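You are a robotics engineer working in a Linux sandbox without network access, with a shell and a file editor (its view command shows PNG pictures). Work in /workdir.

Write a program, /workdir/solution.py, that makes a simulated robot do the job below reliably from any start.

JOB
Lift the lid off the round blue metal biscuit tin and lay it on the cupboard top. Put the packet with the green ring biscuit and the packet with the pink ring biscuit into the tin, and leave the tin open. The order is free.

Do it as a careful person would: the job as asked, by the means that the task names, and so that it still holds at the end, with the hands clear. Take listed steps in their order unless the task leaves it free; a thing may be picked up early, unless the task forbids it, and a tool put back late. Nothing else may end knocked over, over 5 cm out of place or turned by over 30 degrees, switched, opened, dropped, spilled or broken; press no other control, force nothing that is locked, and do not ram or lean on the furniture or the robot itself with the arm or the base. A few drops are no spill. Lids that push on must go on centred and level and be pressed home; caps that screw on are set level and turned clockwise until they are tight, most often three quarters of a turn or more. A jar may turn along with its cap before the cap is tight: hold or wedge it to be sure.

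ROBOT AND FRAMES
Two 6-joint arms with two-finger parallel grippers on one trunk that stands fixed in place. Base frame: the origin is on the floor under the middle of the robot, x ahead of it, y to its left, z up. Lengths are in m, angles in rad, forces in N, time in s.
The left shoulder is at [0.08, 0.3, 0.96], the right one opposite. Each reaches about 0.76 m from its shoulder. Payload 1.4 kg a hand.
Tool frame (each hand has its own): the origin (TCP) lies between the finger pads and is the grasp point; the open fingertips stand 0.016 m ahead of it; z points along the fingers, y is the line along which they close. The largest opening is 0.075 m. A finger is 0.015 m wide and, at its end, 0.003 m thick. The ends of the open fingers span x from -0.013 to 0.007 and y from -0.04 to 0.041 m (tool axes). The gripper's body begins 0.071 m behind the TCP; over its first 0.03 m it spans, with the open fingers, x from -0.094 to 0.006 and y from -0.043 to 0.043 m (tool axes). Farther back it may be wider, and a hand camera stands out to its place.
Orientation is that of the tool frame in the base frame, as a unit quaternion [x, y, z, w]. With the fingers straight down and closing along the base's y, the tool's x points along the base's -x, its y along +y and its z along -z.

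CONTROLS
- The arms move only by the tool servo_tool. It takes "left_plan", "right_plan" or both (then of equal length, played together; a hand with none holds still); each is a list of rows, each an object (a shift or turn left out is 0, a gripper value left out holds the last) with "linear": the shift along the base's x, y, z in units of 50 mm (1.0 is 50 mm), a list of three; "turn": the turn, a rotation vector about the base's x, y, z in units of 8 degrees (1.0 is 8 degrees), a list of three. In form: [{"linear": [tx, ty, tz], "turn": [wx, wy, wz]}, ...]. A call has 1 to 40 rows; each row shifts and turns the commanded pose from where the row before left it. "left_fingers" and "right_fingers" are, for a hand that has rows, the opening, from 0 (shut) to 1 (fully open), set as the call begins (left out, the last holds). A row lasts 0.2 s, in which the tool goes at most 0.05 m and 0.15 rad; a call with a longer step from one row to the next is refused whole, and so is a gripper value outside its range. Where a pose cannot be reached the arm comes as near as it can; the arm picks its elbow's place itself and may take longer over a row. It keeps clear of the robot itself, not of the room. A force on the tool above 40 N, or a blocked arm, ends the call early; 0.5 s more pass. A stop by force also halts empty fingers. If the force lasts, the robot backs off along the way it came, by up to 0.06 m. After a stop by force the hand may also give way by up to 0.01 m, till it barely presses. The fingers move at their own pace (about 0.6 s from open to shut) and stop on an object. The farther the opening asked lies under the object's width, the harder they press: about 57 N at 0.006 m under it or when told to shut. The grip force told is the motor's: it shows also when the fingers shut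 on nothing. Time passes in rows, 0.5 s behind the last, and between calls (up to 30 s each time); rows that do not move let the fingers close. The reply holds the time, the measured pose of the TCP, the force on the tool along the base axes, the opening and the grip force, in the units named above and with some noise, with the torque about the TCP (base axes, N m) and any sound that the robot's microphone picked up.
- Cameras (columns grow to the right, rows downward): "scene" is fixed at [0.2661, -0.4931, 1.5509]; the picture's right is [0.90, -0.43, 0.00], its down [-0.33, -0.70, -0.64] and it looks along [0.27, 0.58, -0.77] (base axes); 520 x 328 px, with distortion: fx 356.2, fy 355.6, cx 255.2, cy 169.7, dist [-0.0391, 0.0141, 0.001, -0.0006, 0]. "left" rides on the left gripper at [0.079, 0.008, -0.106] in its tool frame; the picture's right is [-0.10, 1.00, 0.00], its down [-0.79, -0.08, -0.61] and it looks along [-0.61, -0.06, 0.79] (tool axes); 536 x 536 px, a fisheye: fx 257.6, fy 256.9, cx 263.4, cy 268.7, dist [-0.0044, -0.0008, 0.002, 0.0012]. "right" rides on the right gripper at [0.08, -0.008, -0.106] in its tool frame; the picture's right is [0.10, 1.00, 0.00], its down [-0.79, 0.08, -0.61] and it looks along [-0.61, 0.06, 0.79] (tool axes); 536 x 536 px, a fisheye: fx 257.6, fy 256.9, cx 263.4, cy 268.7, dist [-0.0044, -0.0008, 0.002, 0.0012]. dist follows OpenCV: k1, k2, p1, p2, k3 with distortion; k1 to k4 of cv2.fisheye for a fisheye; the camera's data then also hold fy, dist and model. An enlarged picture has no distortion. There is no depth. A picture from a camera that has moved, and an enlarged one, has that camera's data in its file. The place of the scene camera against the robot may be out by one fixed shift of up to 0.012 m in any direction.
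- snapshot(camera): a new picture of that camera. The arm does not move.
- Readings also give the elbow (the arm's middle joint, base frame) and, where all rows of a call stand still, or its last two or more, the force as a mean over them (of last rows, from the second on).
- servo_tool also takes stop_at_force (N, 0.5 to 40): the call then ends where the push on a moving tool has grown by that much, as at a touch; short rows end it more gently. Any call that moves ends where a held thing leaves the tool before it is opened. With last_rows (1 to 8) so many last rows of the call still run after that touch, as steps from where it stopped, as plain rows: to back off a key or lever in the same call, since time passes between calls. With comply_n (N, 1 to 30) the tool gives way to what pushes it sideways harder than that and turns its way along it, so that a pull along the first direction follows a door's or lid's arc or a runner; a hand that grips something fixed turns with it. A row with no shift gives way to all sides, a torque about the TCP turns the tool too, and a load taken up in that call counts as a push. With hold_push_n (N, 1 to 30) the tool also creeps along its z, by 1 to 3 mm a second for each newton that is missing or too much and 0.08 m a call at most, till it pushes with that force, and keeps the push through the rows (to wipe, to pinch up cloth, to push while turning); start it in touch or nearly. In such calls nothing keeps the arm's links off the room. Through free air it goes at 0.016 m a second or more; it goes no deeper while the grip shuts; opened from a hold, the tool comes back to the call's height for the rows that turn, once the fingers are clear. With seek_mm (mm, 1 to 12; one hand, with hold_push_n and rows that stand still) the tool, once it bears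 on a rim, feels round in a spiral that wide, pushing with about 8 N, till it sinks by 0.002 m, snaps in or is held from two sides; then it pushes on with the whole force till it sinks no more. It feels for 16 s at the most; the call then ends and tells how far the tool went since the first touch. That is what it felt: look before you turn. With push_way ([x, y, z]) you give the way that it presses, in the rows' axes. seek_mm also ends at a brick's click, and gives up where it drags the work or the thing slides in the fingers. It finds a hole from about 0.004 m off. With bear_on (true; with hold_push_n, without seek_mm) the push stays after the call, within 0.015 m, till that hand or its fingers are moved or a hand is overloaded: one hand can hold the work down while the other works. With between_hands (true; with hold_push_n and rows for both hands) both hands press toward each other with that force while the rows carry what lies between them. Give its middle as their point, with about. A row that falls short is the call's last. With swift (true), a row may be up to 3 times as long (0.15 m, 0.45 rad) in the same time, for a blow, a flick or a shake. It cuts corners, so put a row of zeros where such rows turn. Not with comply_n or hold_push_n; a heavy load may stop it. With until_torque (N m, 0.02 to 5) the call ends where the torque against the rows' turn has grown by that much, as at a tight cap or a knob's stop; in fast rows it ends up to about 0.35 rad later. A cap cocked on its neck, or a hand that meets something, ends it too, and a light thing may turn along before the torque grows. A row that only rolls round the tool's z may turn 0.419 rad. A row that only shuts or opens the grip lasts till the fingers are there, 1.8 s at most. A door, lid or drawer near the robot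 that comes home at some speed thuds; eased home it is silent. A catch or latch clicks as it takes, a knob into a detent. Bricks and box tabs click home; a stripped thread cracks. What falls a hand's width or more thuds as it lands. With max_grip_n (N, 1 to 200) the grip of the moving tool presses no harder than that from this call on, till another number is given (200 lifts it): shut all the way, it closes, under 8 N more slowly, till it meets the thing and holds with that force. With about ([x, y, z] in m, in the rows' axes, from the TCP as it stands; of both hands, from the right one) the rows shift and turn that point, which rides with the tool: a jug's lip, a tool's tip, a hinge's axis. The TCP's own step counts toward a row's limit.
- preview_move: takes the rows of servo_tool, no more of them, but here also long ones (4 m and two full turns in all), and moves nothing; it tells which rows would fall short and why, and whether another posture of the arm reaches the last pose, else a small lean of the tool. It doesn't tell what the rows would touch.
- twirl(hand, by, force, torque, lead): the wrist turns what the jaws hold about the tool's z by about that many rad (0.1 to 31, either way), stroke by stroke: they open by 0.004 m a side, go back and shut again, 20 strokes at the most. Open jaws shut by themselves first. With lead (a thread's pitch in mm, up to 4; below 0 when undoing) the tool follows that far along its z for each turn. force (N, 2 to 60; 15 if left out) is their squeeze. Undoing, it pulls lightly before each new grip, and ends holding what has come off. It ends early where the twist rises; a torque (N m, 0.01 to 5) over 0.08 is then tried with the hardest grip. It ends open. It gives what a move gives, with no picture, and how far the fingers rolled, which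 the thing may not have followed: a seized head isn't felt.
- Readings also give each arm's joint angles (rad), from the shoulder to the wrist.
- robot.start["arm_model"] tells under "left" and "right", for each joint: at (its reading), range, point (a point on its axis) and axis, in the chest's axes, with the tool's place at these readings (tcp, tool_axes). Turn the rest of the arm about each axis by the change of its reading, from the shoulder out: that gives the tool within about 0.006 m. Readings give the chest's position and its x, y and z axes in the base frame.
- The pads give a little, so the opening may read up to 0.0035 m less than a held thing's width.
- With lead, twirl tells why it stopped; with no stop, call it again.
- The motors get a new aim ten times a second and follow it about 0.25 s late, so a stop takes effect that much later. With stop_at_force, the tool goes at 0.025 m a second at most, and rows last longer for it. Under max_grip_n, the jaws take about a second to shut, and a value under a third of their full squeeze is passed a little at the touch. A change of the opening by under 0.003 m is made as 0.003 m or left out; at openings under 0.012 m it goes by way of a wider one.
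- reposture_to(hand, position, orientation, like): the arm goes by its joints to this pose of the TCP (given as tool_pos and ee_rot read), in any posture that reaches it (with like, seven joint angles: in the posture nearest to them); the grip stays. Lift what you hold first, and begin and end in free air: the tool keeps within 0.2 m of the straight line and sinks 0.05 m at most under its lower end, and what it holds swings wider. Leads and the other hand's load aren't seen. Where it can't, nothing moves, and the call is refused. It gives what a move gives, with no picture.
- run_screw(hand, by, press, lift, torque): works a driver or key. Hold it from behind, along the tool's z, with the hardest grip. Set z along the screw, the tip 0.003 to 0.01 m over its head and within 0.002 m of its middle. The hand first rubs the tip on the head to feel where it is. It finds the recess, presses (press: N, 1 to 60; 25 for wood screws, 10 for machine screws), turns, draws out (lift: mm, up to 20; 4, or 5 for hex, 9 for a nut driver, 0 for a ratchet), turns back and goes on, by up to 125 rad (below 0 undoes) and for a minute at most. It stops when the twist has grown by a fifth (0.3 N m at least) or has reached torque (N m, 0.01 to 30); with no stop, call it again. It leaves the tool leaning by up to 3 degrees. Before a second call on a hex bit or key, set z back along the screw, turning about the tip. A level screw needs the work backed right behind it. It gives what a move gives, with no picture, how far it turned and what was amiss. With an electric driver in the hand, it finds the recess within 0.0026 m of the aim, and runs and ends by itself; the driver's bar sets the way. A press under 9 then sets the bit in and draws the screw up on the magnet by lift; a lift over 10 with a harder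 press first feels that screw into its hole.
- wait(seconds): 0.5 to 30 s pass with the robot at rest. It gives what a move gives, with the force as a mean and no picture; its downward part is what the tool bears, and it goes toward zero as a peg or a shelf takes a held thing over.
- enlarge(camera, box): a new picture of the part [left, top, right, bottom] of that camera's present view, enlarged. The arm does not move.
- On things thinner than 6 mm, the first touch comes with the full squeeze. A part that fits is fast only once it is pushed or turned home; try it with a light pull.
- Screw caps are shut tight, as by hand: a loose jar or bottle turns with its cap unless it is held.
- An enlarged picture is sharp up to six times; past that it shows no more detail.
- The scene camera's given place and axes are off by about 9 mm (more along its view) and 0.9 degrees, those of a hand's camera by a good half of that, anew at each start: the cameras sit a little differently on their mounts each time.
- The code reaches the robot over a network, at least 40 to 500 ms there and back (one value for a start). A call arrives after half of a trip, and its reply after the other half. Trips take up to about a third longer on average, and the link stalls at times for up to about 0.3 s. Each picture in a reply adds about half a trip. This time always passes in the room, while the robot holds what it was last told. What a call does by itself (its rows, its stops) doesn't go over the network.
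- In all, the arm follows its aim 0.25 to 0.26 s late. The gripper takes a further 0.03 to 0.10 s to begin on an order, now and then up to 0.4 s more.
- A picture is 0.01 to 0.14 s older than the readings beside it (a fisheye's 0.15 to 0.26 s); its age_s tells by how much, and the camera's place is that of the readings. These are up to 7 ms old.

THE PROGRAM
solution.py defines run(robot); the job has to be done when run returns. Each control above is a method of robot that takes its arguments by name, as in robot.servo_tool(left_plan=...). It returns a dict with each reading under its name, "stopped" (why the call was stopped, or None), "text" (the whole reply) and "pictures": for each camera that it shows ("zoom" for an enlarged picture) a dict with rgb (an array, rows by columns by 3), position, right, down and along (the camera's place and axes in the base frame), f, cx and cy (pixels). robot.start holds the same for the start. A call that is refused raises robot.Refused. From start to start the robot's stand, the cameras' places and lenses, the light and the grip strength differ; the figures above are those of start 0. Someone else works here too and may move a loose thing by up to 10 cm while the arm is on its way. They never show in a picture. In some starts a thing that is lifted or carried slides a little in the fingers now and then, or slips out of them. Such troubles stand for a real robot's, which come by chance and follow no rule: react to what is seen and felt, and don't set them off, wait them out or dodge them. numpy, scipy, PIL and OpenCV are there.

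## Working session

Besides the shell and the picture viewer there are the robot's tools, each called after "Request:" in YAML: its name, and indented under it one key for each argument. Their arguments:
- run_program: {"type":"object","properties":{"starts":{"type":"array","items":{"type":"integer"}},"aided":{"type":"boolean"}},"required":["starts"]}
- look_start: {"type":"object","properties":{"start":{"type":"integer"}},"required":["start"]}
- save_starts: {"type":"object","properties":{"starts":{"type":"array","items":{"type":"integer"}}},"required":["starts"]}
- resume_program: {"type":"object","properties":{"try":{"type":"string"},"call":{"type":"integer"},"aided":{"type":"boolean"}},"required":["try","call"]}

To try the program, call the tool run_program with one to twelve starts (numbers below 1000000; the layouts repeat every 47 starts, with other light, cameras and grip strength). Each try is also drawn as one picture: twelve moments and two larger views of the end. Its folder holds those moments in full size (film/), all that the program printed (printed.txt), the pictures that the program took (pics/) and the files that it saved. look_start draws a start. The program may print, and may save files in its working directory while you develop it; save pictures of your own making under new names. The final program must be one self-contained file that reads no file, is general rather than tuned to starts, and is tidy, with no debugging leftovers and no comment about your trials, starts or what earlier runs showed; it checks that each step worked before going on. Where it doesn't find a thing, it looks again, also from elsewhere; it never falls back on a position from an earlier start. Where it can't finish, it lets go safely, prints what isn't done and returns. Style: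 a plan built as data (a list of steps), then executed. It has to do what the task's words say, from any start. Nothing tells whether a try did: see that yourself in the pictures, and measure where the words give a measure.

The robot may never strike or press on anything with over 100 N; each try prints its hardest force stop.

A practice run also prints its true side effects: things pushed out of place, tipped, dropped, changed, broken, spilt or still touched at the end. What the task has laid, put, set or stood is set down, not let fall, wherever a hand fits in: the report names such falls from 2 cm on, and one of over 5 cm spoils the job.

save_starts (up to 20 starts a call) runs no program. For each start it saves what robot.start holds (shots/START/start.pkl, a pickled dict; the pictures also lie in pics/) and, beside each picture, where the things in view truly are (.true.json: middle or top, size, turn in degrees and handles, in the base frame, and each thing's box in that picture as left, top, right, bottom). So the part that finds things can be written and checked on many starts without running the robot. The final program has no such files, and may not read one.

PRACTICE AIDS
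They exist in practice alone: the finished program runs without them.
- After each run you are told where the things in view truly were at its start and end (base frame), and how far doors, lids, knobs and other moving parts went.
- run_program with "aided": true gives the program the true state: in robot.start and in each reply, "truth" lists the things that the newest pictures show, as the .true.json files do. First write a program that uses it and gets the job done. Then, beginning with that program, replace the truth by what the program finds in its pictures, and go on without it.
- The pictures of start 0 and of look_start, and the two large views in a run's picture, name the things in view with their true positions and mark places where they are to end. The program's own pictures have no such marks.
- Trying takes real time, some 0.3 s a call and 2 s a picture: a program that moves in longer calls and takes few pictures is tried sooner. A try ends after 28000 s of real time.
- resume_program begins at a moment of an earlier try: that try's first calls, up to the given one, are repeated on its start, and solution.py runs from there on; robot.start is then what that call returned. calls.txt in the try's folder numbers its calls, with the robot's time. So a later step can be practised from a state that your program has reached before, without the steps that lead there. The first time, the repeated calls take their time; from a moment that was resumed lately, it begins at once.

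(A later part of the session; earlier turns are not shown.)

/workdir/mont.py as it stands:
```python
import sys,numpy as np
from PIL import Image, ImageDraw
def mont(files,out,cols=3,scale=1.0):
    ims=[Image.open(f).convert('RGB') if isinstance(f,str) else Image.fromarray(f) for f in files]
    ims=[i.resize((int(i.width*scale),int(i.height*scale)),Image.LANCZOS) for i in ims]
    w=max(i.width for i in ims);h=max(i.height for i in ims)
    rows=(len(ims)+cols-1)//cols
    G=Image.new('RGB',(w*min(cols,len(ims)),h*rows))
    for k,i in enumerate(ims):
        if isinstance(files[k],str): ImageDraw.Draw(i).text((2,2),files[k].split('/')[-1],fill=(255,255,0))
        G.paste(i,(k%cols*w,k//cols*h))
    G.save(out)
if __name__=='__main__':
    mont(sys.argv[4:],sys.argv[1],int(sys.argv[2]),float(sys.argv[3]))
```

```bash
cd /workdir && cat src/d_arm.py devtail.py
```

```text
# ---------------------------------------------------------------- arms

Pose = namedtuple("Pose", "position axes")


def shifted(pose, by):
    return Pose(pose.position + by, pose.axes)


def lean_of(pose):
    return np.degrees(np.arccos(-pose.axes[2, 2]))


def difference(start, end):
    """The shift and the turn from one pose to another."""
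    return np.r_[end.position - start.position, turn_between(start.axes, end.axes)]


def stepped(pose, step):
    return Pose(pose.position + step[:3], turn(step[3:]) @ pose.axes)


def hand_boxes(width):
    """One half of the hand (y >= 0) as boxes: lowest corner, highest corner and rounding."""
    boxes = [((-0.094, 0.0, -0.088), (0.006, 0.043, -0.056), 0.0),
             ((-0.044, 0.0, -0.24), (-0.044, 0.0, -0.09), 0.029),
             ((-0.02, 0.0, -0.124), (0.08, 0.013, -0.112), 0.0),
             (CAMERA_MIDDLE, CAMERA_MIDDLE + [0.0, 0.015, 0.0], CAMERA_RADIUS)]
    for outer, inner in zip(FINGER_SECTIONS, FINGER_SECTIONS[1:]):
        boxes.append((((outer[1] + inner[1]) / 2, width / 2, inner[0]), (inner[2], width / 2 + inner[3], outer[0]), 0.0))
    return [np.array(part) for part in zip(*boxes)]


def clearance(pose, width, obstacles, table):
    """The least room between the hand and the obstacle points, or between its camera and the table."""
    points = (obstacles - pose.position) @ pose.axes
    points[:, 1] = np.abs(points[:, 1])
    low, high, rounding = hand_boxes(width)
    low[low[:, 1] == 0.0, 1] = -1.0
    beyond = np.maximum(low[:, None] - points, points - high[:, None])
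    room = np.linalg.norm(np.maximum(beyond, 0.0), axis=2) + np.minimum(beyond.max(axis=2), 0.0) - rounding[:, None]
    return min(room.min(), (pose.position + pose.axes @ CAMERA_MIDDLE)[2] - CAMERA_RADIUS - table)


class Arm:
    """One arm with its camera. Its poses are true ones: the readings, corrected by the tilt seen in pictures."""

    def __init__(self, robot, name, readings):
        self.robot, self.name, self.readings = robot, name, readings
        self.side = 1.0 if name == "left" else -1.0
        self.base = flat(np.array(robot.start["arm_model"][name]["point"][0])) + robot.start["chest position"]
        self.home = self.aim = self.read()
        self.tilt, self.sag, self.drag = np.zeros(3), np.zeros(6), np.zeros(4)
        self.given_mount = self.mount = self.seat(robot.start["pictures"][name])
        self.out = self.calibrated = False

    def read(self):
        return Pose(np.array(self.readings[self.name + "_tool_pos"]),
                    Rotation.from_quat(self.readings[self.name + "_ee_rot"]).as_matrix())

    @property
    def width(self):
        return self.readings[self.name + "_grip_width"]

    @property
    def pose(self):
        return self.tilted(self.read(), 1.0)

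    def frame(self, point):
        """The ways out from the shoulder toward the point, to the left of that and up, as rows."""
        out = unit(flat(point - self.base))
        return np.array([out, [-out[1], out[0], 0.0], UP])

    def tilted(self, pose, sign):
        """From a pose as it reads to the true one (sign 1), or back (sign -1)."""
        axes = turn(sign * self.tilt @ self.frame(pose.position)) @ pose.axes
        return Pose(pose.position + DROOP_LEVER * (axes - pose.axes)[2, 2] * UP, axes)

    def posture(self, pose):
        """For a pose as it reads: the arm's stretch, its first four joint angles and how each moves the tool."""
        knuckle = pose.position - pose.axes @ KNUCKLE_TO_TOOL
        out, side, _ = self.frame(knuckle)
        lean = np.arctan2(pose.axes[:, 2] @ out, -pose.axes[2, 2])
        wrist = knuckle + WRIST_LINK * (UP * np.cos(lean) - out * np.sin(lean))
        shoulder = self.base + SHOULDER_OUT * out
        stretch = np.linalg.norm(wrist - shoulder)
        bend = np.arccos(np.clip((stretch ** 2 - UPPER_ARM ** 2 - FOREARM ** 2) / (2 * UPPER_ARM * FOREARM), -1, 1))
        lift = (np.arctan2((wrist - shoulder) @ out, (wrist - shoulder)[2])
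                - np.arctan2(FOREARM * np.sin(bend), UPPER_ARM + FOREARM * np.cos(bend)))
        elbow = shoulder + UPPER_ARM * (out * np.sin(lift) + UP * np.cos(lift))
        hinges = np.array([UP, side, side, side])
        motions = np.c_[np.cross(hinges, pose.position - [self.base, shoulder, elbow, wrist]), hinges]
        return stretch, np.array([np.arctan2(out[1], out[0]), lift, bend, -lean - lift - bend]), motions

    def leaning(self, point, lean, heading=0.0, roll=0.0):
        """The pose at the point with the fingers leaning out from straight down; angles in degrees."""
        lean, heading, roll = np.radians([lean, heading, roll])
        local = turn(heading * UP) @ turn([0.0, -lean, 0.0]) @ turn(roll * UP) @ np.diag([-1.0, 1.0, -1.0])
        return Pose(point, self.frame(point).T @ local)

    def reaches(self, pose):
        """The arm is only stretched to the full where the hand leans far already."""
        return self.posture(self.tilted(pose, -1.0))[0] <= np.interp(lean_of(pose), (48, 55), (EASY_STRETCH, LONGEST_STRETCH))

    def least_lean(self, point, lean, heading=0.0, roll=0.0):
        """The least lean, from the given one on, at which the arm reaches the point; 80 where there is none."""
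        while lean < 80 and not self.reaches(self.leaning(point, lean, heading, roll)):
            lean += 0.5
        return lean

    def over(self, point, lean, heading=0.0, roll=0.0):
        return self.leaning(point, self.least_lean(point, lean, heading, roll), heading, roll)

    def play(self, rows, width=None, **options):
        if width is not None:
            options[self.name + "_fingers"] = width / OPENING
        reply = self.robot.servo_tool(**{self.name + "_plan": rows}, **options)
        self.readings.update(reply)
        if reply["stopped"]:
            self.aim, self.sag = self.read(), np.zeros(6)
            raise Trouble(reply["stopped"])

    def timed(self, stops, speed):
        """One pose a row along the stops, eased at both ends.

        With the elbow nearly straight the hand strays from the readings in quick moves, so it goes slowly there.
        """
        def at(share):
            leg = min(int(share), len(stops) - 2)
            return stepped(stops[leg], (share - leg) * difference(stops[leg], stops[leg + 1]))

        shares = np.linspace(0, len(stops) - 1, 12 * len(stops) - 11)
        poses = [at(share) for share in shares]
        steps = np.array([difference(start, end) for start, end in zip(poses, poses[1:])])
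        straightness = [1.0 / max(self.posture(pose)[1][2], 0.3) for pose in poses]
        times = np.cumsum(np.max([np.linalg.norm(steps[:, :3], axis=1) / speed + 1e-6,
                                  0.3 * np.linalg.norm(steps[:, 3:], axis=1) / speed,
                                  1.5 * np.abs(np.diff(straightness))], axis=0))
        part = np.linspace(0.0, 1.0, int(np.clip(np.ceil(1.5 * times[-1] / ROW_TIME), 2, 39)) + 1)[1:]
        return [at(share) for share in np.interp(part ** 2 * (3 - 2 * part) * times[-1], np.r_[0.0, times], shares)]

    def move(self, *poses, speed=TRAVEL, width=None):
        """Go smoothly through the poses, leading the command by the joints' friction and sag."""
        stops = [self.read()] + [self.tilted(pose, -1.0) for pose in poses]
        rows, before = [], self.posture(stops[0])[1]
        for pose in self.timed(stops, speed):
            _, angles, motions = self.posture(pose)
            self.drag, before = np.clip(self.drag + (angles - before) / 0.002, -1.0, 1.0), angles
            step = difference(self.aim, stepped(pose, (JOINT_FRICTION * self.drag) @ motions + self.sag))
            step /= max(1.0, np.linalg.norm(step[:3]) / 0.048, np.linalg.norm(step[3:]) / 0.145)
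            self.aim = stepped(self.aim, step)
            rows.append({"linear": (step[:3] / 0.05).tolist(), "turn": (np.degrees(step[3:]) / 8.0).tolist()})
        self.play(rows + [{}], width)
        missing = difference(self.read(), stops[-1])
        most = np.repeat([0.02, 0.08], 3)
        self.sag = np.clip(self.sag + missing * (1.0 if speed <= APPROACH else 0.5), -most, most)
        return np.linalg.norm(missing[:3])

    def descend(self, *poses, within=0.002):
        """Come down through the poses and ease into the last one."""
        self.move(*poses[:-1], shifted(poses[-1], 0.008 * UP), speed=APPROACH)
        for _ in range(2):
            if self.move(poses[-1], speed=CREEP) < within:
                break

    def rest(self, seconds):
        self.readings.update(self.robot.wait(seconds=seconds))

    def grip(self, width, force=200):
        self.play([{}], width, max_grip_n=force)

    def finger_corners(self, side):
        return np.vstack([grid([back, front], side * (self.width / 2 + np.array([0.0, thick])), [z])
                          for z, back, front, thick in FINGER_SECTIONS])

    def seat(self, picture):
        """The camera's pose in the tool's frame, by the picture's data and the last readings."""
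        (position, axes), tool = camera_pose(picture), self.read()
        return Pose((position - tool.position) @ tool.axes, tool.axes.T @ axes)

    def aim_view(self, view):
        position, axes = self.pose
        view.position, view.axes = position + axes @ self.mount.position, axes @ self.mount.axes

    def view(self):
        """A new picture, taken with the arm at rest, in which the hand's own parts are masked."""
        for _ in range(3):
            picture = self.robot.snapshot(camera=self.name)["pictures"][self.name]
            if np.linalg.norm(self.seat(picture).position - self.given_mount.position) < 0.0015:
                break
            self.rest(0.5)
        view = View(picture)
        self.aim_view(view)
        body = grid([-0.094, 0.006], [-0.05, 0.05], [-0.056, -0.2])
        for corners in (self.finger_corners(1), self.finger_corners(-1), body):
            view.cover(corners @ self.pose.axes.T + self.pose.position)
        return view

    def level(self, view, tilt):
        """Correct the hand's pose, and the view's, by the tilt that an upright thing has in the view."""
        self.tilt = self.tilt - self.frame(self.pose.position) @ tilt
        self.aim_view(view)

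    def calibrate(self):
        """Find the camera's true seat from where it shows the open fingertips."""
        view, (position, axes) = self.view(), self.pose
        tips = [position + axes @ ((FINGERTIP + [0.0, self.width / 2, 0.0]) * [1, side, 1]) for side in (1, -1)]
        found = [find_fingertip(view, tip, tip + axes @ [0.0, 0.005 * side, -0.03]) for tip, side in zip(tips, (1, -1))]
        if any(pixel is None for pixel in found):
            return False

        def misfit(change):
            self.mount = Pose(self.given_mount.position + change[:3], self.given_mount.axes @ turn(change[3] * UP))
            self.aim_view(view)
            return (view.pixels(tips) - found).ravel()

        change = least_squares(misfit, np.zeros(4), x_scale=0.01).x
        likely = np.linalg.norm(change[:3]) < 0.025 and abs(change[3]) < 0.04
        misfit(change * likely)
        return likely

    def ready_pose(self, lean):
        return self.leaning(self.home.position + [0.02, 0.0, 0.14], lean)

    def wake(self):
        """Raise the hand from its rest, and calibrate its camera the first time."""
        if not self.out:
            self.out = True
            self.move(shifted(self.ready_pose(10), -0.04 * UP), self.ready_pose(40), width=OPENING)
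        for lean in (60, 75, 45):
            if not self.calibrated:
                self.move(self.ready_pose(lean), width=OPENING)
                self.calibrated = self.calibrate()
        if not self.calibrated:
            raise Trouble("the %s camera does not show the fingertips" % self.name)

    def rise(self, height):
        """Go straight up to at least this height, leaning further if the reach needs it."""
        position, axes = self.pose
        if position[2] < height - 0.01:
            target = Pose(flat(position) + height * UP, axes)
            self.move(target if self.reaches(target) else self.over(target.position, lean_of(target)), speed=CARRY)

    def park(self):
        if self.out:
            self.move(self.ready_pose(10))
            self.out = False




# ===== development logging
import pickle, traceback, inspect
np.set_printoptions(precision=4, suppress=True, linewidth=220)
_F = None
_LOG = []
_TRUTH = {}
def _w(*a):
    print(*a, file=_F, flush=True)
def _who():
    return '/'.join(f.function for f in inspect.stack(0)[2:6][::-1] if not f.function.startswith('_') and f.function not in ('run', 'attempt', 'lookouts'))
class _Proxy:
    def __init__(s, robot):
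        s._r = robot; s.start = robot.start; s.Refused = robot.Refused; s.n = 0
    def __getattr__(s, name):
        f = getattr(s._r, name)
        def call(**kw):
            r = f(**kw); s.n += 1; _Proxy.n_ = s.n
            if r.get('heard'): _w('   HEARD', r['heard'])
            if r.get('stopped'): _w('   STOPPED', r['stopped'])
            if name == 'snapshot':
                t = [(t['name'][:4], t['centre'], t.get('tilt')) for t in r.get('truth', []) if t['name'][:4] in ('bisc', 'lid', 'samp')]
                _w('  pic %03d_%s' % (s.n, kw['camera']), ' '.join('%s%s/%s' % x for x in t))
                _Proxy.pic = (s.n, {k: v for k, v in r['pictures'][kw['camera']].items() if k != 'rgb'}, r.get('truth'))
            return r
        return call
def _wrap(owner, name, after):
    f = getattr(owner, name) if not isinstance(owner, dict) else owner[name]
    def _g(*a, **k):
        r = f(*a, **k); after(r, *a, **k); return r
    if isinstance(owner, dict): owner[name] = _g
    else: setattr(owner, name, _g)
def _mv(r, arm, *poses, **k):
    e = difference(poses[-1], arm.pose); B = arm.frame(arm.pose.position)
    _w('#%d t%.0f %s %s to %s lean %.0f err %s deg %s w %.4f F %s' % (_Proxy.n_, arm.readings['time_s'], arm.name[0], _who(), poses[-1].position, lean_of(poses[-1]), np.round(B @ e[:3] * 1000, 1), np.round(np.degrees(B @ e[3:]), 1), arm.width, arm.readings[arm.name + '_ft_force']))
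def _vw(r, arm):
    _LOG.append(dict(n=_Proxy.pic[0], cam=_Proxy.pic[1], truth=_Proxy.pic[2], name=arm.name, position=r.position, axes=r.axes, tool=tuple(arm.pose), width=arm.width, who=_who()))
    pickle.dump(_LOG, open('log.pkl', 'wb'))
_wrap(Arm, 'move', _mv)
_wrap(Arm, 'view', _vw)
_wrap(Arm, 'grip', lambda r, arm, *a, **k: _w('#%d grip' % _Proxy.n_, a, k, 'w', arm.width, arm.readings[arm.name + '_grasp_force'], 'at', arm.pose.position))
_wrap(Arm, 'calibrate', lambda r, arm: _w('  calib', r, (arm.mount.position - arm.given_mount.position) * 1000))
_wrap(Job, 'look', lambda r, j, *a, **k: _w('  LOOK', k, 'ok' if r else 'NONE', 'tin', j.tin, 'shut' if j.shut else 'open', 'tilt', np.degrees(j.arm.tilt).round(1), 'lid', j.lid, {c: j.rings[c][:2] for c in sorted(r.shows) if c != 'lid'} if r else ''))
_wrap(Job, 'look_closely', lambda r, j, *a, **k: _w('  LOOK', {'close': 1}, 'ok' if r else 'NONE', 'tin', j.tin, 'shut' if j.shut else 'open', 'tilt', np.degrees(j.arm.tilt).round(1), 'lid', j.lid, {c: j.rings[c][:2] for c in sorted(r.shows) if c != 'lid'} if r else ''))
for _n in ('find_drum', 'follow_drum'): _wrap(globals(), _n, lambda r, *a, **k: True and _w('     fit', {SHUT_TIN: 'shut', OPEN_TIN: 'open', LID: 'lid'}[r.drum], r.foot, np.degrees(r.tilt).round(1), 'sup %.2f seen %.2f' % (r.support, r.seen)))
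_wrap(globals(), 'roughness', lambda r, *a: _w('  roughness %.3f' % r))
_run = run
def run(robot):
    global _F
    _F = open('log.txt', 'w')
    try:
        _run(_Proxy(robot))
    except Exception:
        print(traceback.format_exc()[-1200:])
```

```bash
cd /workdir && cat src/e_job.py
```

```text
# ---------------------------------------------------------------- what is where

class Job:
    """The two arms and what has been seen so far. Places are those of the things' feet."""

    def __init__(self, robot):
        readings = dict(robot.start)
        self.arms = [Arm(robot, name, readings) for name in ("left", "right")]
        self.tin = self.tin_home = self.lid = self.lid_spot = None
        self.shut = True
        self.rings = {}
        self.held = self.taken_at = None

    @property
    def table(self):
        return self.tin[2]

    def in_tin(self, spot):
        return gap(spot, self.tin) < TIN_RADIUS

    def use(self, arm):
        """Work with this arm from now on; the other one makes way."""
        if arm is not self.arm:
            self.withdraw()
            self.arm = arm
        arm.wake()
        return arm

    def get_clear(self):
        if self.arm.out and self.tin is not None:
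            self.arm.rise(self.table + 0.15)

    def withdraw(self):
        self.get_clear()
        self.arm.park()

    def picture(self):
        view = self.arm.view()
        if self.held:
            view.cover(self.arm.pose.position + 0.045 * unit(grid([-1, 0, 1], [-1, 0, 1], [-1.0, 0.01, 1.0])))
        return view

    def look(self):
        """Take a picture and note the tin, the lid and the packets in it; None if the tin is not made out."""
        view = self.picture()
        heights = np.arange(0.66, 0.92, 0.02) if self.tin is None else np.array([self.table])
        fits = [find_drum(view, patch, (SHUT_TIN, OPEN_TIN, LID), heights)
                for patch in blobs(view.paint & view.free, 600)[:3]]
        if not self.shut:
            # From straight above, the open tin shows hardly any paint.
            fits.append(follow_drum(view, OPEN_TIN, self.tin))
        fits = [fit for fit in fits if fit.support > 0.7 and fit.seen > 0.55
                and np.linalg.norm(fit.tilt) < 0.2 and np.abs(fit.foot[2] - heights).min() < 0.04]
        tin = next((fit for fit in fits if fit.drum != LID), None)
        lid = next((fit for fit in fits if fit.drum == LID), None)
        if tin is None:
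            return None
        lid_pixel = view.pixels(lid.foot) if lid else None
        self.note_tin(view, tin)
        self.note_rings(view)
        if lid:
            self.lid = view.on_level(lid_pixel, self.table)[0]
            view.shows.add("lid")
        return view

    def look_closely(self):
        """From close by the tin is cut off, so it is only sought near its last place, if it is in view at all."""
        for _ in range(2):
            view = self.picture()
            tin = follow_drum(view, SHUT_TIN if self.shut else OPEN_TIN, self.tin, uprightness=100.0)
            if tin.seen > 0.4:
                if tin.support < 0.7 or np.linalg.norm(tin.tilt) > 0.05 or abs(tin.foot[2] - self.table) > 0.01:
                    self.arm.rest(1.0)
                    continue
                self.note_tin(view, tin)
            self.note_rings(view)
            return view
        raise Trouble("the tin is not where it was")

    def note_tin(self, view, fit):
        """The tin stands upright, so its tilt in the picture is the hand's. What lies in the tin goes with it."""
        seen_at = (fit.foot - view.position) @ view.axes
        self.arm.level(view, fit.tilt)
        foot = view.position + view.axes @ seen_at
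        self.rings = {colour: spot + (foot - self.tin) * self.in_tin(spot) for colour, spot in self.rings.items()}
        self.tin, self.shut = foot, fit.drum == SHUT_TIN
        if self.tin_home is None:
            self.tin_home = foot

    def note_rings(self, view):
        for colour in ("pink", "green", "yellow"):
            spot = None if colour == self.held else find_ring(view, colour, self.tin)
            if spot is not None and not (self.shut and self.in_tin(spot)):
                self.rings[colour] = spot
                view.shows.add(colour)

    def lookout(self, point, back, up, lean, roll=0.0):
        """A pose of the hand so far short of the point and above it; rolled, the hand goes to one side."""
        aside = 0.07 * np.sin(np.radians(roll))
        return self.arm.over(point + [-back, aside, up] @ self.arm.frame(point), lean, roll=roll)

    def before(self, point):
        """The low pose from which a tin or a lid at the point is seen whole."""
        return self.lookout(point, 0.135, 0.18, 42)

    def search(self, what, found, *first):
        """Look from one place after another, with both hands if they are free, till found(view) holds."""
        def lookouts():
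            yield from first
            for arm in [self.arm] + [arm for arm in self.arms if arm is not self.arm and not self.held]:
                self.use(arm)
                for across in (0.2, 0.05):
                    yield arm.over(np.array([0.53, across * arm.side, 1.06]), 30)
                if self.tin is not None and not self.held:
                    yield self.lookout(self.tin, 0.095, 0.235, 38, 90.0 * arm.side)

        for pose in lookouts():
            self.arm.move(pose, speed=CARRY if self.held else TRAVEL)
            view = self.look()
            if view and found(view):
                return view
        raise Trouble("%s is not to be seen" % what)

    def find_packet(self, colour, *first):
        self.search("the %s packet" % colour, lambda view: colour in view.shows, *first)
        return self.rings[colour]

    def obstacles(self, but=None):
        points = [self.tin + circle(TIN_RADIUS, around(90), height) for height in (0.02, 0.04, 0.06, TIN_HEIGHT)]
        if self.lid is not None:
            points += [self.lid + circle(radius, around(40), LID_HEIGHT) for radius in (0.04, 0.07, LID_RADIUS)]
            points.append(self.lid + circle(0.01, around(6), KNOB_HEIGHT + 0.005))
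        for colour, spot in self.rings.items():
            if colour != but:
                points += [flat(spot) + circle(radius, around(12), self.table + PACKET_HEIGHT) for radius in (0.01, 0.022)]
        return np.vstack(points)

    def check_hold(self, view=None):
        """The opening tells whether the knob is in the fingers, and a picture whether a packet is."""
        if not (0.012 < self.arm.width < 0.027 if self.held == "lid" else self.shows_held_packet(view)):
            self.let_go(0.055)
            raise Trouble("the fingers are empty")

    def shows_held_packet(self, view):
        arm = self.arm
        view, (position, axes) = view or arm.view(), arm.pose
        if pixels_near(view, ring_pixels(view, self.held), position + 0.008 * axes[:, 2], 0.03)[1] > 1.2e-4:
            return True
        # A biscuit's shaded side has little colour, but it stands out against the plain wall.
        arm.move(arm.over(flat(position) + (self.table + 0.17) * UP, 58), speed=CARRY)
        between = grid([0.0], np.linspace(-0.011, 0.011, 12), np.linspace(-0.025, 0.025, 20))
        return roughness(arm.view(), arm.pose.position + between @ arm.pose.axes.T) > 0.03

    def let_go(self, width):
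        self.held = None
        self.arm.grip(width)


# ---------------------------------------------------------------- the lid

def roomiest_spot(job, view):
    """The place on the bare wood, within the arm's reach, that leaves the lid most room; None if there is none."""
    pace = 0.005
    xs, ys = np.arange(-0.3, 0.3, pace), np.arange(-0.7, 0.7, pace)
    points = flat(job.tin_home) + grid(xs, ys, [job.table])
    wood = cv2.medianBlur(np.uint8(view.free & view.wood), 5)
    bare = (sample(wood, view.pixels(points)) > 0.5).reshape(len(xs), len(ys))
    room = cv2.distanceTransform(np.uint8(np.pad(bare, 1)), cv2.DIST_L2, 5)[1:-1, 1:-1].ravel() * pace - LID_RADIUS
    # The cupboard's front is wooden too; abreast of the tin the wood is sure to be its top.
    astray = np.abs(points[:, 0] - job.tin_home[0])
    worth = np.minimum(room, 0.08) - 0.1 * gap(points, job.tin) - 0.3 * astray
    for index in np.argsort(-worth):
        if room[index] > 0.02 and astray[index] < 0.12 and job.arm.least_lean(points[index] + 0.05 * UP, 40) <= 50:
            return points[index]
    return None


def knob_pose(job):
    lid = job.tin + LID_SEAT * UP if job.shut else job.lid
    point = lid + (KNOB_HEIGHT + 0.0025) * UP - 0.005 * job.arm.frame(lid)[0]
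    return job.arm.leaning(point, job.arm.least_lean(point + 0.025 * UP, 45))


def take_lid(job, thing):
    """Find room for the lid, then grip it by its knob and lift it clear."""
    def shows_room(view):
        job.lid_spot = roomiest_spot(job, view)
        return job.lid_spot is not None and (job.shut or "lid" in view.shows)

    job.search("the lid, with room to lay it,", shows_room)
    arm, expected = job.arm, knob_pose(job).position
    job.search("the tin", bool, job.before(flat(expected) + job.table * UP))
    if job.arm is not arm or gap(knob_pose(job).position, expected) > 0.03:
        raise Trouble("the lid is not where it was")
    arm.move(arm.over(knob_pose(job).position + 0.04 * UP, 45), speed=CARRY, width=0.055)
    if job.shut:
        job.look_closely()
    grasp = knob_pose(job)
    arm.descend(shifted(grasp, 0.025 * UP), grasp)
    arm.grip(0.0)
    job.held, job.taken_at, job.lid = thing, grasp, None
    for _ in range(3):
        job.check_hold()
        arm.move(arm.over(grasp.position + 0.045 * UP, lean_of(grasp)), speed=CREEP)
        if arm.pose.position[2] > grasp.position[2] + 0.035:
            return
    job.let_go(0.055)
    raise Trouble("the lid does not come off")


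def lay_lid(job, thing):
    """Carry the lid to its spot, let it down there and see that it lies beside the open tin."""
    arm, level_lean = job.arm, lean_of(job.taken_at)
    spot = flat(job.lid_spot) + job.table * UP
    knob = spot + (KNOB_HEIGHT + 0.0025) * UP
    lean = min(level_lean, 50)
    arm.move(arm.over(flat(knob) + arm.pose.position[2] * UP, level_lean), speed=CARRY)
    job.check_hold()
    dip = LID_RADIUS * np.sin(np.radians(level_lean - lean))
    arm.move(arm.over(knob + (dip + 0.012) * UP, lean), speed=APPROACH)
    # In a light grip the lid can swivel till it lies flat.
    arm.grip(0.0, force=10)
    arm.descend(arm.over(knob, lean), within=0.006)
    job.let_go(0.055)
    arm.rise(job.table + 0.1)
    job.search("the lid", lambda view: thing in view.shows, job.before(spot))


# ---------------------------------------------------------------- the packets

Grasp = namedtuple("Grasp", "pose lean heading room")


def plan_grasp(job, arm, colour):
    """The way of taking the packet that leaves the hand most room, by preference straight from the shoulder."""
    spot, obstacles, grasps = job.rings[colour], job.obstacles(but=colour), []
    for heading in range(-75, 76, 15):
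        ahead = circle(0.005, np.radians([heading]))[0] @ arm.frame(spot)
        point = flat(spot) - ahead + (job.table + GRASP_HEIGHT) * UP
        lean = arm.least_lean(point + 0.02 * UP, 38, heading)
        pose = arm.leaning(point, lean, heading)
        grasps.append(Grasp(pose, lean, heading, clearance(pose, OPENING, obstacles, job.table)))
    return max(grasps, key=lambda grasp: min(grasp.room, 0.01) - 4e-5 * abs(grasp.heading))


def packing_pose(arm, tin, side=0.0, height=RELEASE_HEIGHT):
    """The hand over the tin's floor, where the near wall nests between its fingers and its camera."""
    return arm.over(tin + [-0.006, 0.02 * side, height] @ arm.frame(tin), 40)


def excess_lean(arm, tin):
    """Above zero, the arm only reaches the tin's floor with the hand too flat to get in."""
    return lean_of(packing_pose(arm, tin)) - FLATTEST_IN_TIN


def best_arm(job, colour):
    def worth(arm):
        awkward = np.clip(excess_lean(arm, job.tin) + 2, 0, 10)
        return min(plan_grasp(job, arm, colour).room, 0.005) - 0.001 * awkward + 0.0015 * (arm is job.arm)

    return max(job.arms, key=worth)


def draw_tin(job):
    """Hook the fingers over the tin's near wall and slide it into reach, toward where it first stood."""
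    def goal(arm):
        place = job.tin
        while excess_lean(arm, place) > -6:
            place = place - 0.003 * arm.frame(place)[0]
        return place

    job.use(min(job.arms, key=lambda arm: gap(goal(arm), job.tin_home) + (excess_lean(arm, job.tin) <= 0)))
    job.search("the tin", bool, job.before(job.tin))
    arm = job.arm
    hooks = [place + [0.04 - TIN_RADIUS, 0.0, TIN_HEIGHT - 0.012] @ arm.frame(place) for place in (job.tin, goal(arm))]
    hooks[1] = hooks[1] - 0.012 * arm.frame(job.tin)[0]
    arm.move(arm.over(hooks[0] + 0.055 * UP, 42), speed=CARRY, width=0.04)
    arm.move(arm.over(hooks[0], 42), speed=APPROACH)
    arm.move(*[arm.over(point, 42) for point in np.linspace(*hooks, 4)[1:]], speed=APPROACH)
    job.get_clear()


def sight_packet(job, colour):
    """See the packet together with the tin."""
    if colour not in job.rings:
        return job.find_packet(colour)
    return job.find_packet(colour, job.lookout((job.rings[colour] + job.tin) / 2, 0.09, 0.18, 36))


def take_packet(job, colour):
    """With an arm that also reaches into the tin, close the fingers gently on the packet and lift it."""
    put_back(job)
    for turn_to_choose in (True, False) * 2:
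        if job.in_tin(sight_packet(job, colour)):
            return
        if turn_to_choose and best_arm(job, colour) is not job.arm:
            job.use(best_arm(job, colour))
        elif excess_lean(job.arm, job.tin) > 0:
            draw_tin(job)
        else:
            break
    else:
        raise Trouble("the tin is out of reach")
    arm, expected = job.arm, job.rings[colour]
    grasp = plan_grasp(job, arm, colour)
    if grasp.room < -0.01:
        raise Trouble("the hand has no room at the packet")
    arm.move(*[arm.over(grasp.pose.position + rise * UP, grasp.lean, grasp.heading) for rise in (0.12, 0.055)],
             speed=CARRY, width=OPENING)
    if colour not in job.look_closely().shows or gap(job.rings[colour], expected) > 0.025:
        raise Trouble("the packet is not where it was")
    grasp = plan_grasp(job, arm, colour)
    arm.descend(shifted(grasp.pose, 0.02 * UP), grasp.pose)
    arm.grip(0.032, force=6)
    job.held, job.taken_at = colour, grasp.pose
    del job.rings[colour]
    arm.move(arm.over(grasp.pose.position + 0.11 * UP, grasp.lean, grasp.heading), speed=CARRY)
    job.check_hold()


def put_in_tin(job, colour):
    """Let the packet down onto the free side of the tin's floor and see that it lies there."""
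    arm = job.arm
    job.check_hold(job.search("the tin", bool, job.before(job.tin)))
    if excess_lean(arm, job.tin) > 2:
        put_back(job)
        raise Trouble("the tin is out of reach")
    others = [spot for spot in job.rings.values() if job.in_tin(spot)]
    side = -np.copysign(1.0, (others[0] - job.tin) @ arm.frame(job.tin)[1]) if others else -arm.side
    arm.move(packing_pose(arm, job.tin, side, 0.13), speed=CARRY)
    job.check_hold(job.look_closely())
    way = [packing_pose(arm, job.tin, side, height) for height in (0.13, 0.1, 0.06, RELEASE_HEIGHT)]
    arm.descend(*way[1:], within=0.008)
    job.let_go(0.068)
    arm.move(*way[-2::-1], speed=APPROACH)
    job.find_packet(colour, job.lookout(job.tin, 0.1, 0.26, 40))


def put_back(job):
    """Set what the hand holds down on the cupboard top: a packet where it was taken, the lid on its spot."""
    if job.held:
        arm, pose = job.arm, job.taken_at
        if job.held == "lid":
            pose = arm.over(flat(job.lid_spot) + (job.table + KNOB_HEIGHT + 0.008) * UP, 48)
        job.get_clear()
        arm.move(arm.over(flat(pose.position) + (job.table + 0.15) * UP, lean_of(pose)), speed=CARRY)
        arm.descend(shifted(pose, 0.06 * UP), shifted(pose, 0.006 * UP), within=0.008)
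        job.let_go(OPENING)
        arm.move(shifted(pose, 0.04 * UP), speed=APPROACH)
        job.get_clear()


# ---------------------------------------------------------------- the plan

def is_held(job, thing):
    return job.held == thing


def is_placed(job, thing):
    """Whether the thing was last seen where it is to end: the lid clear of all else, a packet in the tin."""
    if thing != "lid":
        return thing in job.rings and job.in_tin(job.rings[thing])
    return (not job.shut and job.lid is not None and gap(job.lid, job.tin) > TIN_RADIUS + LID_RADIUS - 0.01
            and all(gap(job.lid, spot) > LID_RADIUS + 0.01 for spot in job.rings.values()))


def is_taken(job, thing):
    return is_held(job, thing) or is_placed(job, thing)


def can_be_taken(job, thing):
    return job.held is None if thing == "lid" else not job.shut


Step = namedtuple("Step", "name thing ready act done")
PLAN = [
    Step("lift the lid off the tin", "lid", can_be_taken, take_lid, is_taken),
    Step("lay the lid on the cupboard top", "lid", is_held, lay_lid, is_placed),
    Step("pick up the pink packet", "pink", can_be_taken, take_packet, is_taken),
    Step("put the pink packet into the tin", "pink", is_held, put_in_tin, is_placed),
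    Step("pick up the green packet", "green", can_be_taken, take_packet, is_taken),
    Step("put the green packet into the tin", "green", is_held, put_in_tin, is_placed),
]
ATTEMPTS = 5


def undone(job):
    return [step for step in PLAN if not step.done(job, step.thing)]


def recover(job):
    """After a failed attempt, get clear of the things and see whether the hand still holds what it took."""
    job.get_clear()
    if job.held:
        job.check_hold()


def run(robot):
    job = Job(robot)

    def attempt(name, act, *arguments):
        try:
            act(job, *arguments)
            return True
        except (Trouble, robot.Refused) as trouble:
            print("Could not %s: %s" % (name, trouble))
            return False

    attempts_left = dict.fromkeys(PLAN, ATTEMPTS)
    while True:
        step = next((step for step in undone(job) if attempts_left[step] and step.ready(job, step.thing)), None)
        if step is None:
            break
        attempts_left[step] -= 1
        if not attempt(step.name, step.act, step.thing):
            attempt("keep hold and get clear", recover)
    if not attempt("set down what the hand holds", put_back):
        attempt("let go", Job.let_go, OPENING)
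    attempt("draw the hand back", Job.withdraw)
    for step in undone(job):
        print("Not done:", step.name)
```

Request:
run_program:
  starts: [15,19,22,24,25,27]
  aided: true

```text
start 15: the program ran to its end; ended at 153 s after 69 calls; force stops 0; side effects: none; picture: runs/024_start15/film.png
truly, at the start (base frame, m): biscuit tin middle [0.68, -0.05, 0.842], turned 0.0 degrees; sample packet middle [0.57, 0.08, 0.809], turned 0.0 degrees; sample packet middle [0.535, -0.01, 0.809], turned 0.0 degrees; four-ring packet middle [0.6, -0.23, 0.807], turned 0.0 degrees; lid middle [0.68, -0.05, 0.888], turned 0.0 degrees
truly, at the end (base frame, m): biscuit tin middle [0.674, -0.05, 0.842], turned 0.0 degrees; sample packet middle [0.682, -0.076, 0.813]; sample packet middle [0.672, -0.003, 0.814]; four-ring packet middle [0.6, -0.23, 0.807], turned 0.0 degrees; lid middle [0.666, 0.258, 0.817], turned 27.0 degrees
truly, parts that move: left stock cupboard door turns from 0 (shut) to 108 (open) degrees: 0 at the start, 0 to 0 on the way, 0 at the end; right stock cupboard door turns from 0 (shut) to 108 (open) degrees: 0 at the start, 0 to 0 on the way, 0 at the end

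start 19: the program ran to its end; ended at 117 s after 62 calls; force stops 0; side effects: none; picture: runs/024_start19/film.png
truly, at the start (base frame, m): biscuit tin middle [0.68, 0.05, 0.842], turned 0.0 degrees; sample packet middle [0.57, 0.18, 0.809], turned 0.0 degrees; sample packet middle [0.535, 0.09, 0.809], turned 0.0 degrees; four-ring packet middle [0.6, -0.13, 0.807], turned 0.0 degrees; lid middle [0.68, 0.05, 0.888], turned 0.0 degrees
truly, at the end (base frame, m): biscuit tin middle [0.676, 0.053, 0.842], turned -1.0 degrees; sample packet middle [0.682, 0.07, 0.815]; sample packet middle [0.664, 0.008, 0.814]; four-ring packet middle [0.6, -0.13, 0.807], turned 0.0 degrees; lid middle [0.698, 0.346, 0.817], turned 27.0 degrees
truly, parts that move: left stock cupboard door turns from 0 (shut) to 108 (open) degrees: 0 at the start, 0 to 0 on the way, 0 at the end; right stock cupboard door turns from 0 (shut) to 108 (open) degrees: 0 at the start, 0 to 0 on the way, 0 at the end

start 22: the program ran to its end; ended at 154 s after 79 calls; force stops 0; side effects: none; picture: runs/024_start22/film.png
truly, at the start (base frame, m): biscuit tin middle [0.68, 0.05, 0.842], turned 0.0 degrees; sample packet middle [0.57, 0.18, 0.809], turned 0.0 degrees; sample packet middle [0.535, 0.09, 0.809], turned 0.0 degrees; four-ring packet middle [0.6, -0.13, 0.807], turned 0.0 degrees; lid middle [0.68, 0.05, 0.888], turned 0.0 degrees
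truly, at the end (base frame, m): biscuit tin middle [0.709, 0.056, 0.842], turned 2.0 degrees; sample packet middle [0.72, 0.063, 0.815]; sample packet middle [0.698, 0.011, 0.814]; four-ring packet middle [0.6, -0.13, 0.807], turned 0.0 degrees; lid middle [0.694, 0.341, 0.817], turned 26.0 degrees
truly, parts that move: left stock cupboard door turns from 0 (shut) to 108 (open) degrees: 0 at the start, 0 to 0 on the way, 0 at the end; right stock cupboard door turns from 0 (shut) to 108 (open) degrees: 0 at the start, 0 to 0 on the way, 0 at the end
Could not pick up the pink packet: the tin is not where it was

start 24: the program ran to its end; ended at 188 s after 97 calls; force stops 0; side effects: tin was pushed out of place; picture: runs/024_start24/film.png
truly, at the start (base frame, m): biscuit tin middle [0.68, 0.05, 0.842], turned 0.0 degrees; sample packet middle [0.57, 0.18, 0.809], turned 0.0 degrees; sample packet middle [0.535, 0.09, 0.809], turned 0.0 degrees; four-ring packet middle [0.6, -0.13, 0.807], turned 0.0 degrees; lid middle [0.68, 0.05, 0.888], turned 0.0 degrees
truly, at the end (base frame, m): biscuit tin middle [0.686, -0.014, 0.842], turned -1.0 degrees; sample packet middle [0.684, -0.024, 0.818]; sample packet middle [0.688, 0.024, 0.814]; four-ring packet middle [0.6, -0.13, 0.807], turned 0.0 degrees; lid middle [0.693, 0.34, 0.817], turned 26.0 degrees
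truly, parts that move: left stock cupboard door turns from 0 (shut) to 108 (open) degrees: 0 at the start, 0 to 0 on the way, 0 at the end; right stock cupboard door turns from 0 (shut) to 108 (open) degrees: 0 at the start, 0 to 0 on the way, 0 at the end
Could not pick up the pink packet: the tin is not where it was

start 25: the program ran to its end; ended at 132 s after 62 calls; force stops 0; side effects: none; picture: runs/024_start25/film.png
truly, at the start (base frame, m): biscuit tin middle [0.68, 0.0, 0.842], turned 0.0 degrees; sample packet middle [0.57, 0.13, 0.809], turned 0.0 degrees; sample packet middle [0.535, 0.04, 0.809], turned 0.0 degrees; four-ring packet middle [0.6, -0.18, 0.807], turned 0.0 degrees; lid middle [0.68, 0.0, 0.888], turned 0.0 degrees
truly, at the end (base frame, m): biscuit tin middle [0.677, 0.004, 0.842], turned -1.0 degrees; sample packet middle [0.687, 0.015, 0.815]; sample packet middle [0.664, -0.038, 0.814]; four-ring packet middle [0.6, -0.18, 0.807], turned 0.0 degrees; lid middle [0.69, 0.293, 0.817], turned 25.0 degrees
truly, parts that move: right stock cupboard door turns from 0 (shut) to 108 (open) degrees: 0 at the start, 0 to 0 on the way, 0 at the end; left stock cupboard door turns from 0 (shut) to 108 (open) degrees: 0 at the start, 0 to 0 on the way, 0 at the end

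start 27: the program ran to its end; ended at 152 s after 64 calls; force stops 0; side effects: none; picture: runs/024_start27/film.png
truly, at the start (base frame, m): biscuit tin middle [0.68, 0.0, 0.842], turned 0.0 degrees; sample packet middle [0.57, 0.13, 0.809], turned 0.0 degrees; sample packet middle [0.535, 0.04, 0.809], turned 0.0 degrees; four-ring packet middle [0.6, -0.18, 0.807], turned 0.0 degrees; lid middle [0.68, 0.0, 0.888], turned 0.0 degrees
truly, at the end (base frame, m): biscuit tin middle [0.668, 0.008, 0.842], turned -1.0 degrees; sample packet middle [0.677, 0.024, 0.816]; sample packet middle [0.659, -0.034, 0.814]; four-ring packet middle [0.6, -0.18, 0.807], turned 0.0 degrees; lid middle [0.691, 0.293, 0.817], turned 26.0 degrees
truly, parts that move: left stock cupboard door turns from 0 (shut) to 108 (open) degrees: 0 at the start, 0 to 0 on the way, 0 at the end; right stock cupboard door turns from 0 (shut) to 108 (open) degrees: 0 at the start, 0 to 0 on the way, 0 at the end
```

```bash
cd /workdir && cat lg.sh pm.sh fake.py; ls; cat x1.py | head -60
```

```text
#!/bin/bash
# lg.sh run from to
awk -v a=$2 -v b=$3 '/^#/{n=substr($1,2)+0} n>=a&&n<=b' runs/$1/log.txt | grep -v "  fit" | sed -E 's/array//g; s/ deg \[[^]]*\]//; s/ F \[[^]]*\]//; s/(0\.[0-9]{3})[0-9]/\1/g; s/lid\[[^]]*\]\/0//; s/ +/ /g' | cut -c1-190
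#!/bin/bash
# pm.sh run first count [cols] [scale]
python3 mont.py /tmp/m.png ${4:-5} ${5:-0.6} $(ls runs/$1/pics/*.png | grep -v 000_ | tail -n +$2 | head -n $3)
import pickle,numpy as np
from clean import *
np.set_printoptions(precision=3,suppress=True,linewidth=200)
class R: start=pickle.load(open('shots/0/start.pkl','rb'))
job=Job(R); arm=job.arm
aided_v1.py
an1.py
build.sh
clean.py
data.py
devhead.py
devtail.py
ds.py
fake.py
kin.py
lg.sh
lib.py
mont.py
old
opt1.py
opt2.py
opt3.py
pics
pm.sh
runs
shots
solution.py
src
start0
t2.py
t_close.py
t_drum.py
t_err.py
t_ov.py
t_pk.py
t_plan.py
t_ring.py
t_sc.py
t_tips.py
x1.py

def put_in_tin(job, colour):
    arm = job.arm; px = arm.robot
    job.search("tin", bool, job.before(job.tin))
    tin = job.tin.copy()
    def off(r):
        P = [t["centre"] for t in r["truth"] if t["name"][:4] == "samp" and t["centre"][2] > 0.86]
        return round((P[0][2] - arm.pose.position[2]) * 1000)
    old = Arm.play
    Arm.play = lambda s, rows, width=None, **o: (setattr(s, "n", len(rows) - 1), old(s, rows[:-1] or rows, width, **o))
    def go(pose, speed):
        q0 = np.array(arm.readings["left_joint angles"])
        arm.move(pose, speed=speed); F = arm.readings["left_ft_force"]
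        a = off(px.snapshot(camera="left"))
        arm.readings.update(px.wait(seconds=1.5))
        b = off(px.snapshot(camera="left"))
        q = np.array(arm.readings["left_joint angles"])
        print("v %.2f T %.1f dq %s rate %.2f s %.3f F %s lag %d (%d)" % (speed, arm.n * .2, (q - q0)[[0, 1, 3, 4]].round(2), (q - q0)[3] / arm.n / .2, arm.posture(arm.read())[0], F[0], a - b, b))
    for speed, extra in ((0.12, 0), (0.09, 0), (0.06, 0), (0.12, 3), (0.12, 7), (0.2, 7)):
        p = packing_pose(arm, tin, 0, 0.17)
        go(arm.leaning(p.position, lean_of(p) + extra), speed)
        go(job.before(tin), speed)
    for speed in (0.12, 0.18):
        go(arm.ready_pose(40), speed); go(job.before(tin), speed)
    raise SystemError
PLAN[3] = PLAN[3]._replace(act=put_in_tin)
_v = Arm.view
Arm.view = lambda s: (s.readings.update(s.robot.wait(seconds=1.0)), _v(s))[1]
```

```bash
cd /workdir && ./lg.sh 024_start24 26 100 | sed -E 's/samp\[[^]]*\]\/[A-Za-z0-9.]*//g' | cut -c1-170
```

```text
#27 t52 l take_packet to [0.529 0.081 0.871] lean 38 err [1.7 3.3 5. ] w 0.075
 pic 028_left bisc[0.709, -0.022, 0.842]/0   
 pic 030_left bisc[0.709, -0.022, 0.842]/0   
#32 t58 l recover/get_clear/rise to [0.532 0.083 0.948] lean 38 err [-1. 0.3 -3. ] w 0.075
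#33 t59 l sight_packet/find_packet/search to [0.521 0.097 0.978] lean 36 err [-0.6 -1.6 -0.2] w 0.075
 pic 034_left bisc[0.709, -0.022, 0.842]/0   
 LOOK {} ok tin [ 0.711 -0.027 0.799] open tilt [-1. 4.3 0. ] lid [0.689 0.335 0.799] {'green': ([0.568, 0.173]), 'pink': ([0.535 , 0.082]), 'yellow': ([ 0.599, -0.137])}
#35 t62 l use/withdraw/park to [0.419 0.299 1.0242] lean 10 err [ 0. -1.8 0.7] w 0.075
#36 t65 r take_packet/use/wake to [ 0.419 -0.297 1.0243] lean 40 err [-0.1 1.7 -0.2] w 0.075
#37 t67 r take_packet/use/wake to [ 0.419 -0.297 1.0243] lean 60 err [-0. -1.5 1. ] w 0.075
 pic 038_right bisc[0.709, -0.022, 0.842]/0   
 calib True [ 5.8663 -1.2203 -4.5349]
#39 t73 r sight_packet/find_packet/search to [ 0.545 -0.017 0.979] lean 36 err [-0.4 -1.2 1.1] w 0.075
 pic 040_right bisc[0.709, -0.022, 0.842]/0   
 LOOK {} ok tin [ 0.710 -0.011 0.797] open tilt [-1.2 4.3 0. ] lid [0.692 0.348 0.797] {'green': ([0.568, 0.187]), 'pink': ([0.535, 0.099]), 'yellow': ([ 0.597, -0.117])}
#41 t77 r take_packet to [0.531 0.096 0.870] lean 38 err [1.5 0.6 0.9] w 0.075
 pic 042_right bisc[0.709, -0.022, 0.842]/0   
 LOOK {'close': 1} ok tin [ 0.708 -0.009 0.797] open tilt [-1.2 4.4 0. ] lid [0.692 0.348 0.797] {'green': ([0.569, 0.193]), 'pink': ([0.532, 0.101])}
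#43 t79 r take_packet/descend to [0.528 0.098 0.823] lean 38 err [-0.1 -0.3 3. ] w 0.075
#44 t81 r take_packet/descend to [0.528 0.098 0.815] lean 38 err [ 1.1 -0.1 0.1] w 0.075
#45 grip (0.032,) {'force': 6} w 0.031 0.1 at [0.528 0.100 0.814]
#46 t87 r take_packet to [0.528 0.098 0.925] lean 39 err [-2.2 -0.1 -7. ] w 0.031
 pic 047_right bisc[0.709, -0.022, 0.842]/0   
 pic 049_right bisc[0.709, -0.022, 0.842]/0   
#50 t92 r put_in_tin/search to [ 0.585 -0.064 0.977] lean 42 err [-1.1 2.2 -7.2] w 0.031
 pic 051_right bisc[0.709, -0.022, 0.842]/0   
 LOOK {} ok tin [ 0.710 -0.017 0.797] open tilt [-0.9 4.6 0. ] lid [0.693 0.341 0.797] {'green': ([0.570, 0.181]), 'yellow': ([ 0.598, -0.123])}
#52 t98 r put_in_tin to [ 0.696 -0.001 0.927] lean 58 err [ 0.6 -1.2 5.5] w 0.031
 pic 053_right bisc[0.709, -0.022, 0.842]/0   
 pic 055_right bisc[0.709, -0.022, 0.842]/0   
 pic 057_right bisc[0.709, -0.022, 0.842]/0   
 LOOK {'close': 1} ok tin [ 0.711 -0.014 0.800] open tilt [-0.6 4.3 0. ] lid [0.693 0.341 0.797] {}
#59 t105 r put_in_tin/descend to [0.697 0.001 0.837] lean 54 err [-0.4 1.2 0.6] w 0.030
#60 t107 r put_in_tin/descend to [0.697 0.001 0.829] lean 54 err [ 2. -0.2 3.1] w 0.030
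#61 grip (0.068,) {} w 0.068 0.1 at [0.699 0.000 0.831]
#62 t111 r put_in_tin to [0.697 0.001 0.930] lean 59 err [ -2.1 -1.6 -11.7] w 0.068
#63 t116 r put_in_tin/find_packet/search to [ 0.619 -0.054 1.0608] lean 53 err [1.4 1.3 8.2] w 0.068
 pic 064_right bisc[0.705, -0.02, 0.842]/0   
 LOOK {} ok tin [ 0.705 -0.016 0.800] open tilt [-0.7 4.4 0. ] lid [0.693 0.342 0.800] {'green': ([0.570, 0.183]), 'pink': ([0.708, 0.005])}
#65 t119 r sight_packet/find_packet/search to [0.562 0.033 0.980] lean 42 err [-0.3 -2. 4. ] w 0.068
 pic 066_right bisc[0.705, -0.02, 0.842]/0   
 LOOK {} ok tin [ 0.704 -0.009 0.797] open tilt [-1. 4.4 0. ] lid [0.690 0.349 0.797] {'green': ([0.568, 0.19 ]), 'pink': ([0.719, 0.012])}
#67 t124 r use/withdraw/park to [ 0.419 -0.297 1.0243] lean 10 err [-0.5 1.5 1.2] w 0.068
#68 t127 l take_packet/use/wake to [0.419 0.299 1.0242] lean 40 err [ 0.5 -0.3 1.1] w 0.075
#69 t130 l sight_packet/find_packet/search to [0.551 0.121 0.977] lean 36 err [-0.2 2.4 1.2] w 0.075
 pic 070_left bisc[0.705, -0.02, 0.842]/0   
 LOOK {} ok tin [ 0.706 -0.029 0.798 ] open tilt [-1. 4.2 0. ] lid [0.690 0.331 0.798 ] {'green': ([0.568, 0.170]), 'yellow': ([ 0.598 , -0.140])}
#71 t132 l take_packet/draw_tin/search to [0.586 0.031 0.978 ] lean 42 err [0.4 2.3 0.5] w 0.075
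 pic 072_left bisc[0.705, -0.02, 0.842]/0   
 LOOK {} ok tin [ 0.703 -0.031 0.799] open tilt [-0.9 4.3 0. ] lid [0.690 0.331 0.798 ] {'yellow': ([ 0.595 , -0.143])}
#73 t135 l take_packet/draw_tin to [ 0.652 -0.005 0.926] lean 50 err [1.8 0.4 4.2] w 0.040
#74 t138 l take_packet/draw_tin to [ 0.652 -0.005 0.871] lean 48 err [-0.3 -1.5 0. ] w 0.040
#75 t141 l take_packet/draw_tin to [0.610 0.016 0.871] lean 42 err [11.9 -0.8 9.1] w 0.040
#76 t143 l draw_tin/get_clear/rise to [0.620 0.010 0.949] lean 45 err [-12.8 0.6 -12.1] w 0.040
#77 t145 l sight_packet/find_packet/search to [0.552 0.102 0.978] lean 36 err [-4.9 -1.3 -7.7] w 0.040
 pic 078_left bisc[0.689, -0.013, 0.842]/0   
 LOOK {} ok tin [ 0.691 -0.019 0.799] open tilt [-1.2 4.2 0. ] lid [0.690 0.334 0.799] {'green': ([0.569, 0.173]), 'yellow': ([ 0.597, -0.141])}
#79 t149 l take_packet to [0.564 0.174 0.871] lean 38 err [-3.6 1.4 0.5] w 0.075
 pic 080_left bisc[0.689, -0.013, 0.842]/0   
 LOOK {'close': 1} ok tin [ 0.692 -0.017 0.798] open tilt [-1.2 4.2 0. ] lid [0.690 0.334 0.799] {'green': ([0.569, 0.174])}
#81 t151 l take_packet/descend to [0.564 0.175 0.823] lean 38 err [-0. -0.2 0.8] w 0.075
#82 t153 l take_packet/descend to [0.564 0.175 0.815] lean 38 err [-1.4 0.8 -1.3] w 0.075
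#83 t154 l take_packet/descend to [0.564 0.175 0.815] lean 38 err [-1.6 0.6 -1.4] w 0.075
#84 grip (0.032,) {'force': 6} w 0.030 1.0 at [0.564 0.176 0.814]
#85 t160 l take_packet to [0.564 0.175 0.925] lean 38 err [ 0.6 -0.1 -5.3] w 0.030
 pic 086_left bisc[0.689, -0.013, 0.842]/0   
#87 t163 l put_in_tin/search to [0.572 0.042 0.978] lean 42 err [0.7 0.8 3.7] w 0.030
 pic 088_left bisc[0.689, -0.013, 0.842]/0   
 LOOK {} ok tin [ 0.686 -0.022 0.798] open tilt [-0.8 4.4 0. ] lid [0.690 0.334 0.799] {'pink': ([ 0.704, -0.015]), 'yellow': ([ 0.594, -0.141])}
#89 t169 l put_in_tin to [ 0.671 -0.038 0.928] lean 57 err [0.7 1. 3.1] w 0.030
 pic 090_left bisc[0.689, -0.013, 0.842]/0   
 LOOK {'close': 1} ok tin [ 0.685 -0.027 0.801] open tilt [-0.4 4.2 0. ] lid [0.690 0.334 0.799] {'pink': ([ 0.691, -0.013])}
#91 t173 l put_in_tin/descend to [ 0.670 -0.042 0.838] lean 53 err [-0.6 0. 0.2] w 0.030
#92 t174 l put_in_tin/descend to [ 0.670 -0.042 0.830] lean 53 err [ 0. -0.7 -0.1] w 0.030
#93 grip (0.068,) {} w 0.068 0.1 at [ 0.671 -0.042 0.830]
#94 t178 l put_in_tin to [ 0.670 -0.042 0.931] lean 58 err [ 0.9 -0.2 3.5] w 0.068
#95 t183 l put_in_tin/find_packet/search to [0.596 0.018 1.0616] lean 52 err [ 0.7 -0.2 -8.1] w 0.068
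 pic 096_left bisc[0.686, -0.014, 0.842]/0   
 LOOK {} ok tin [ 0.684 -0.020 0.802 ] open tilt [-0.6 4.3 0. ] lid [0.690 0.334 0.799] {'green': ([ 0.690, -0.033]), 'pink': ([0.688 , 0.016]), 'yellow': ([ 0.596, -0.14
#97 t188 l withdraw/park to [0.419 0.299 1.0242] lean 10 err [-0.8 -1. -1.5] w 0.068
```

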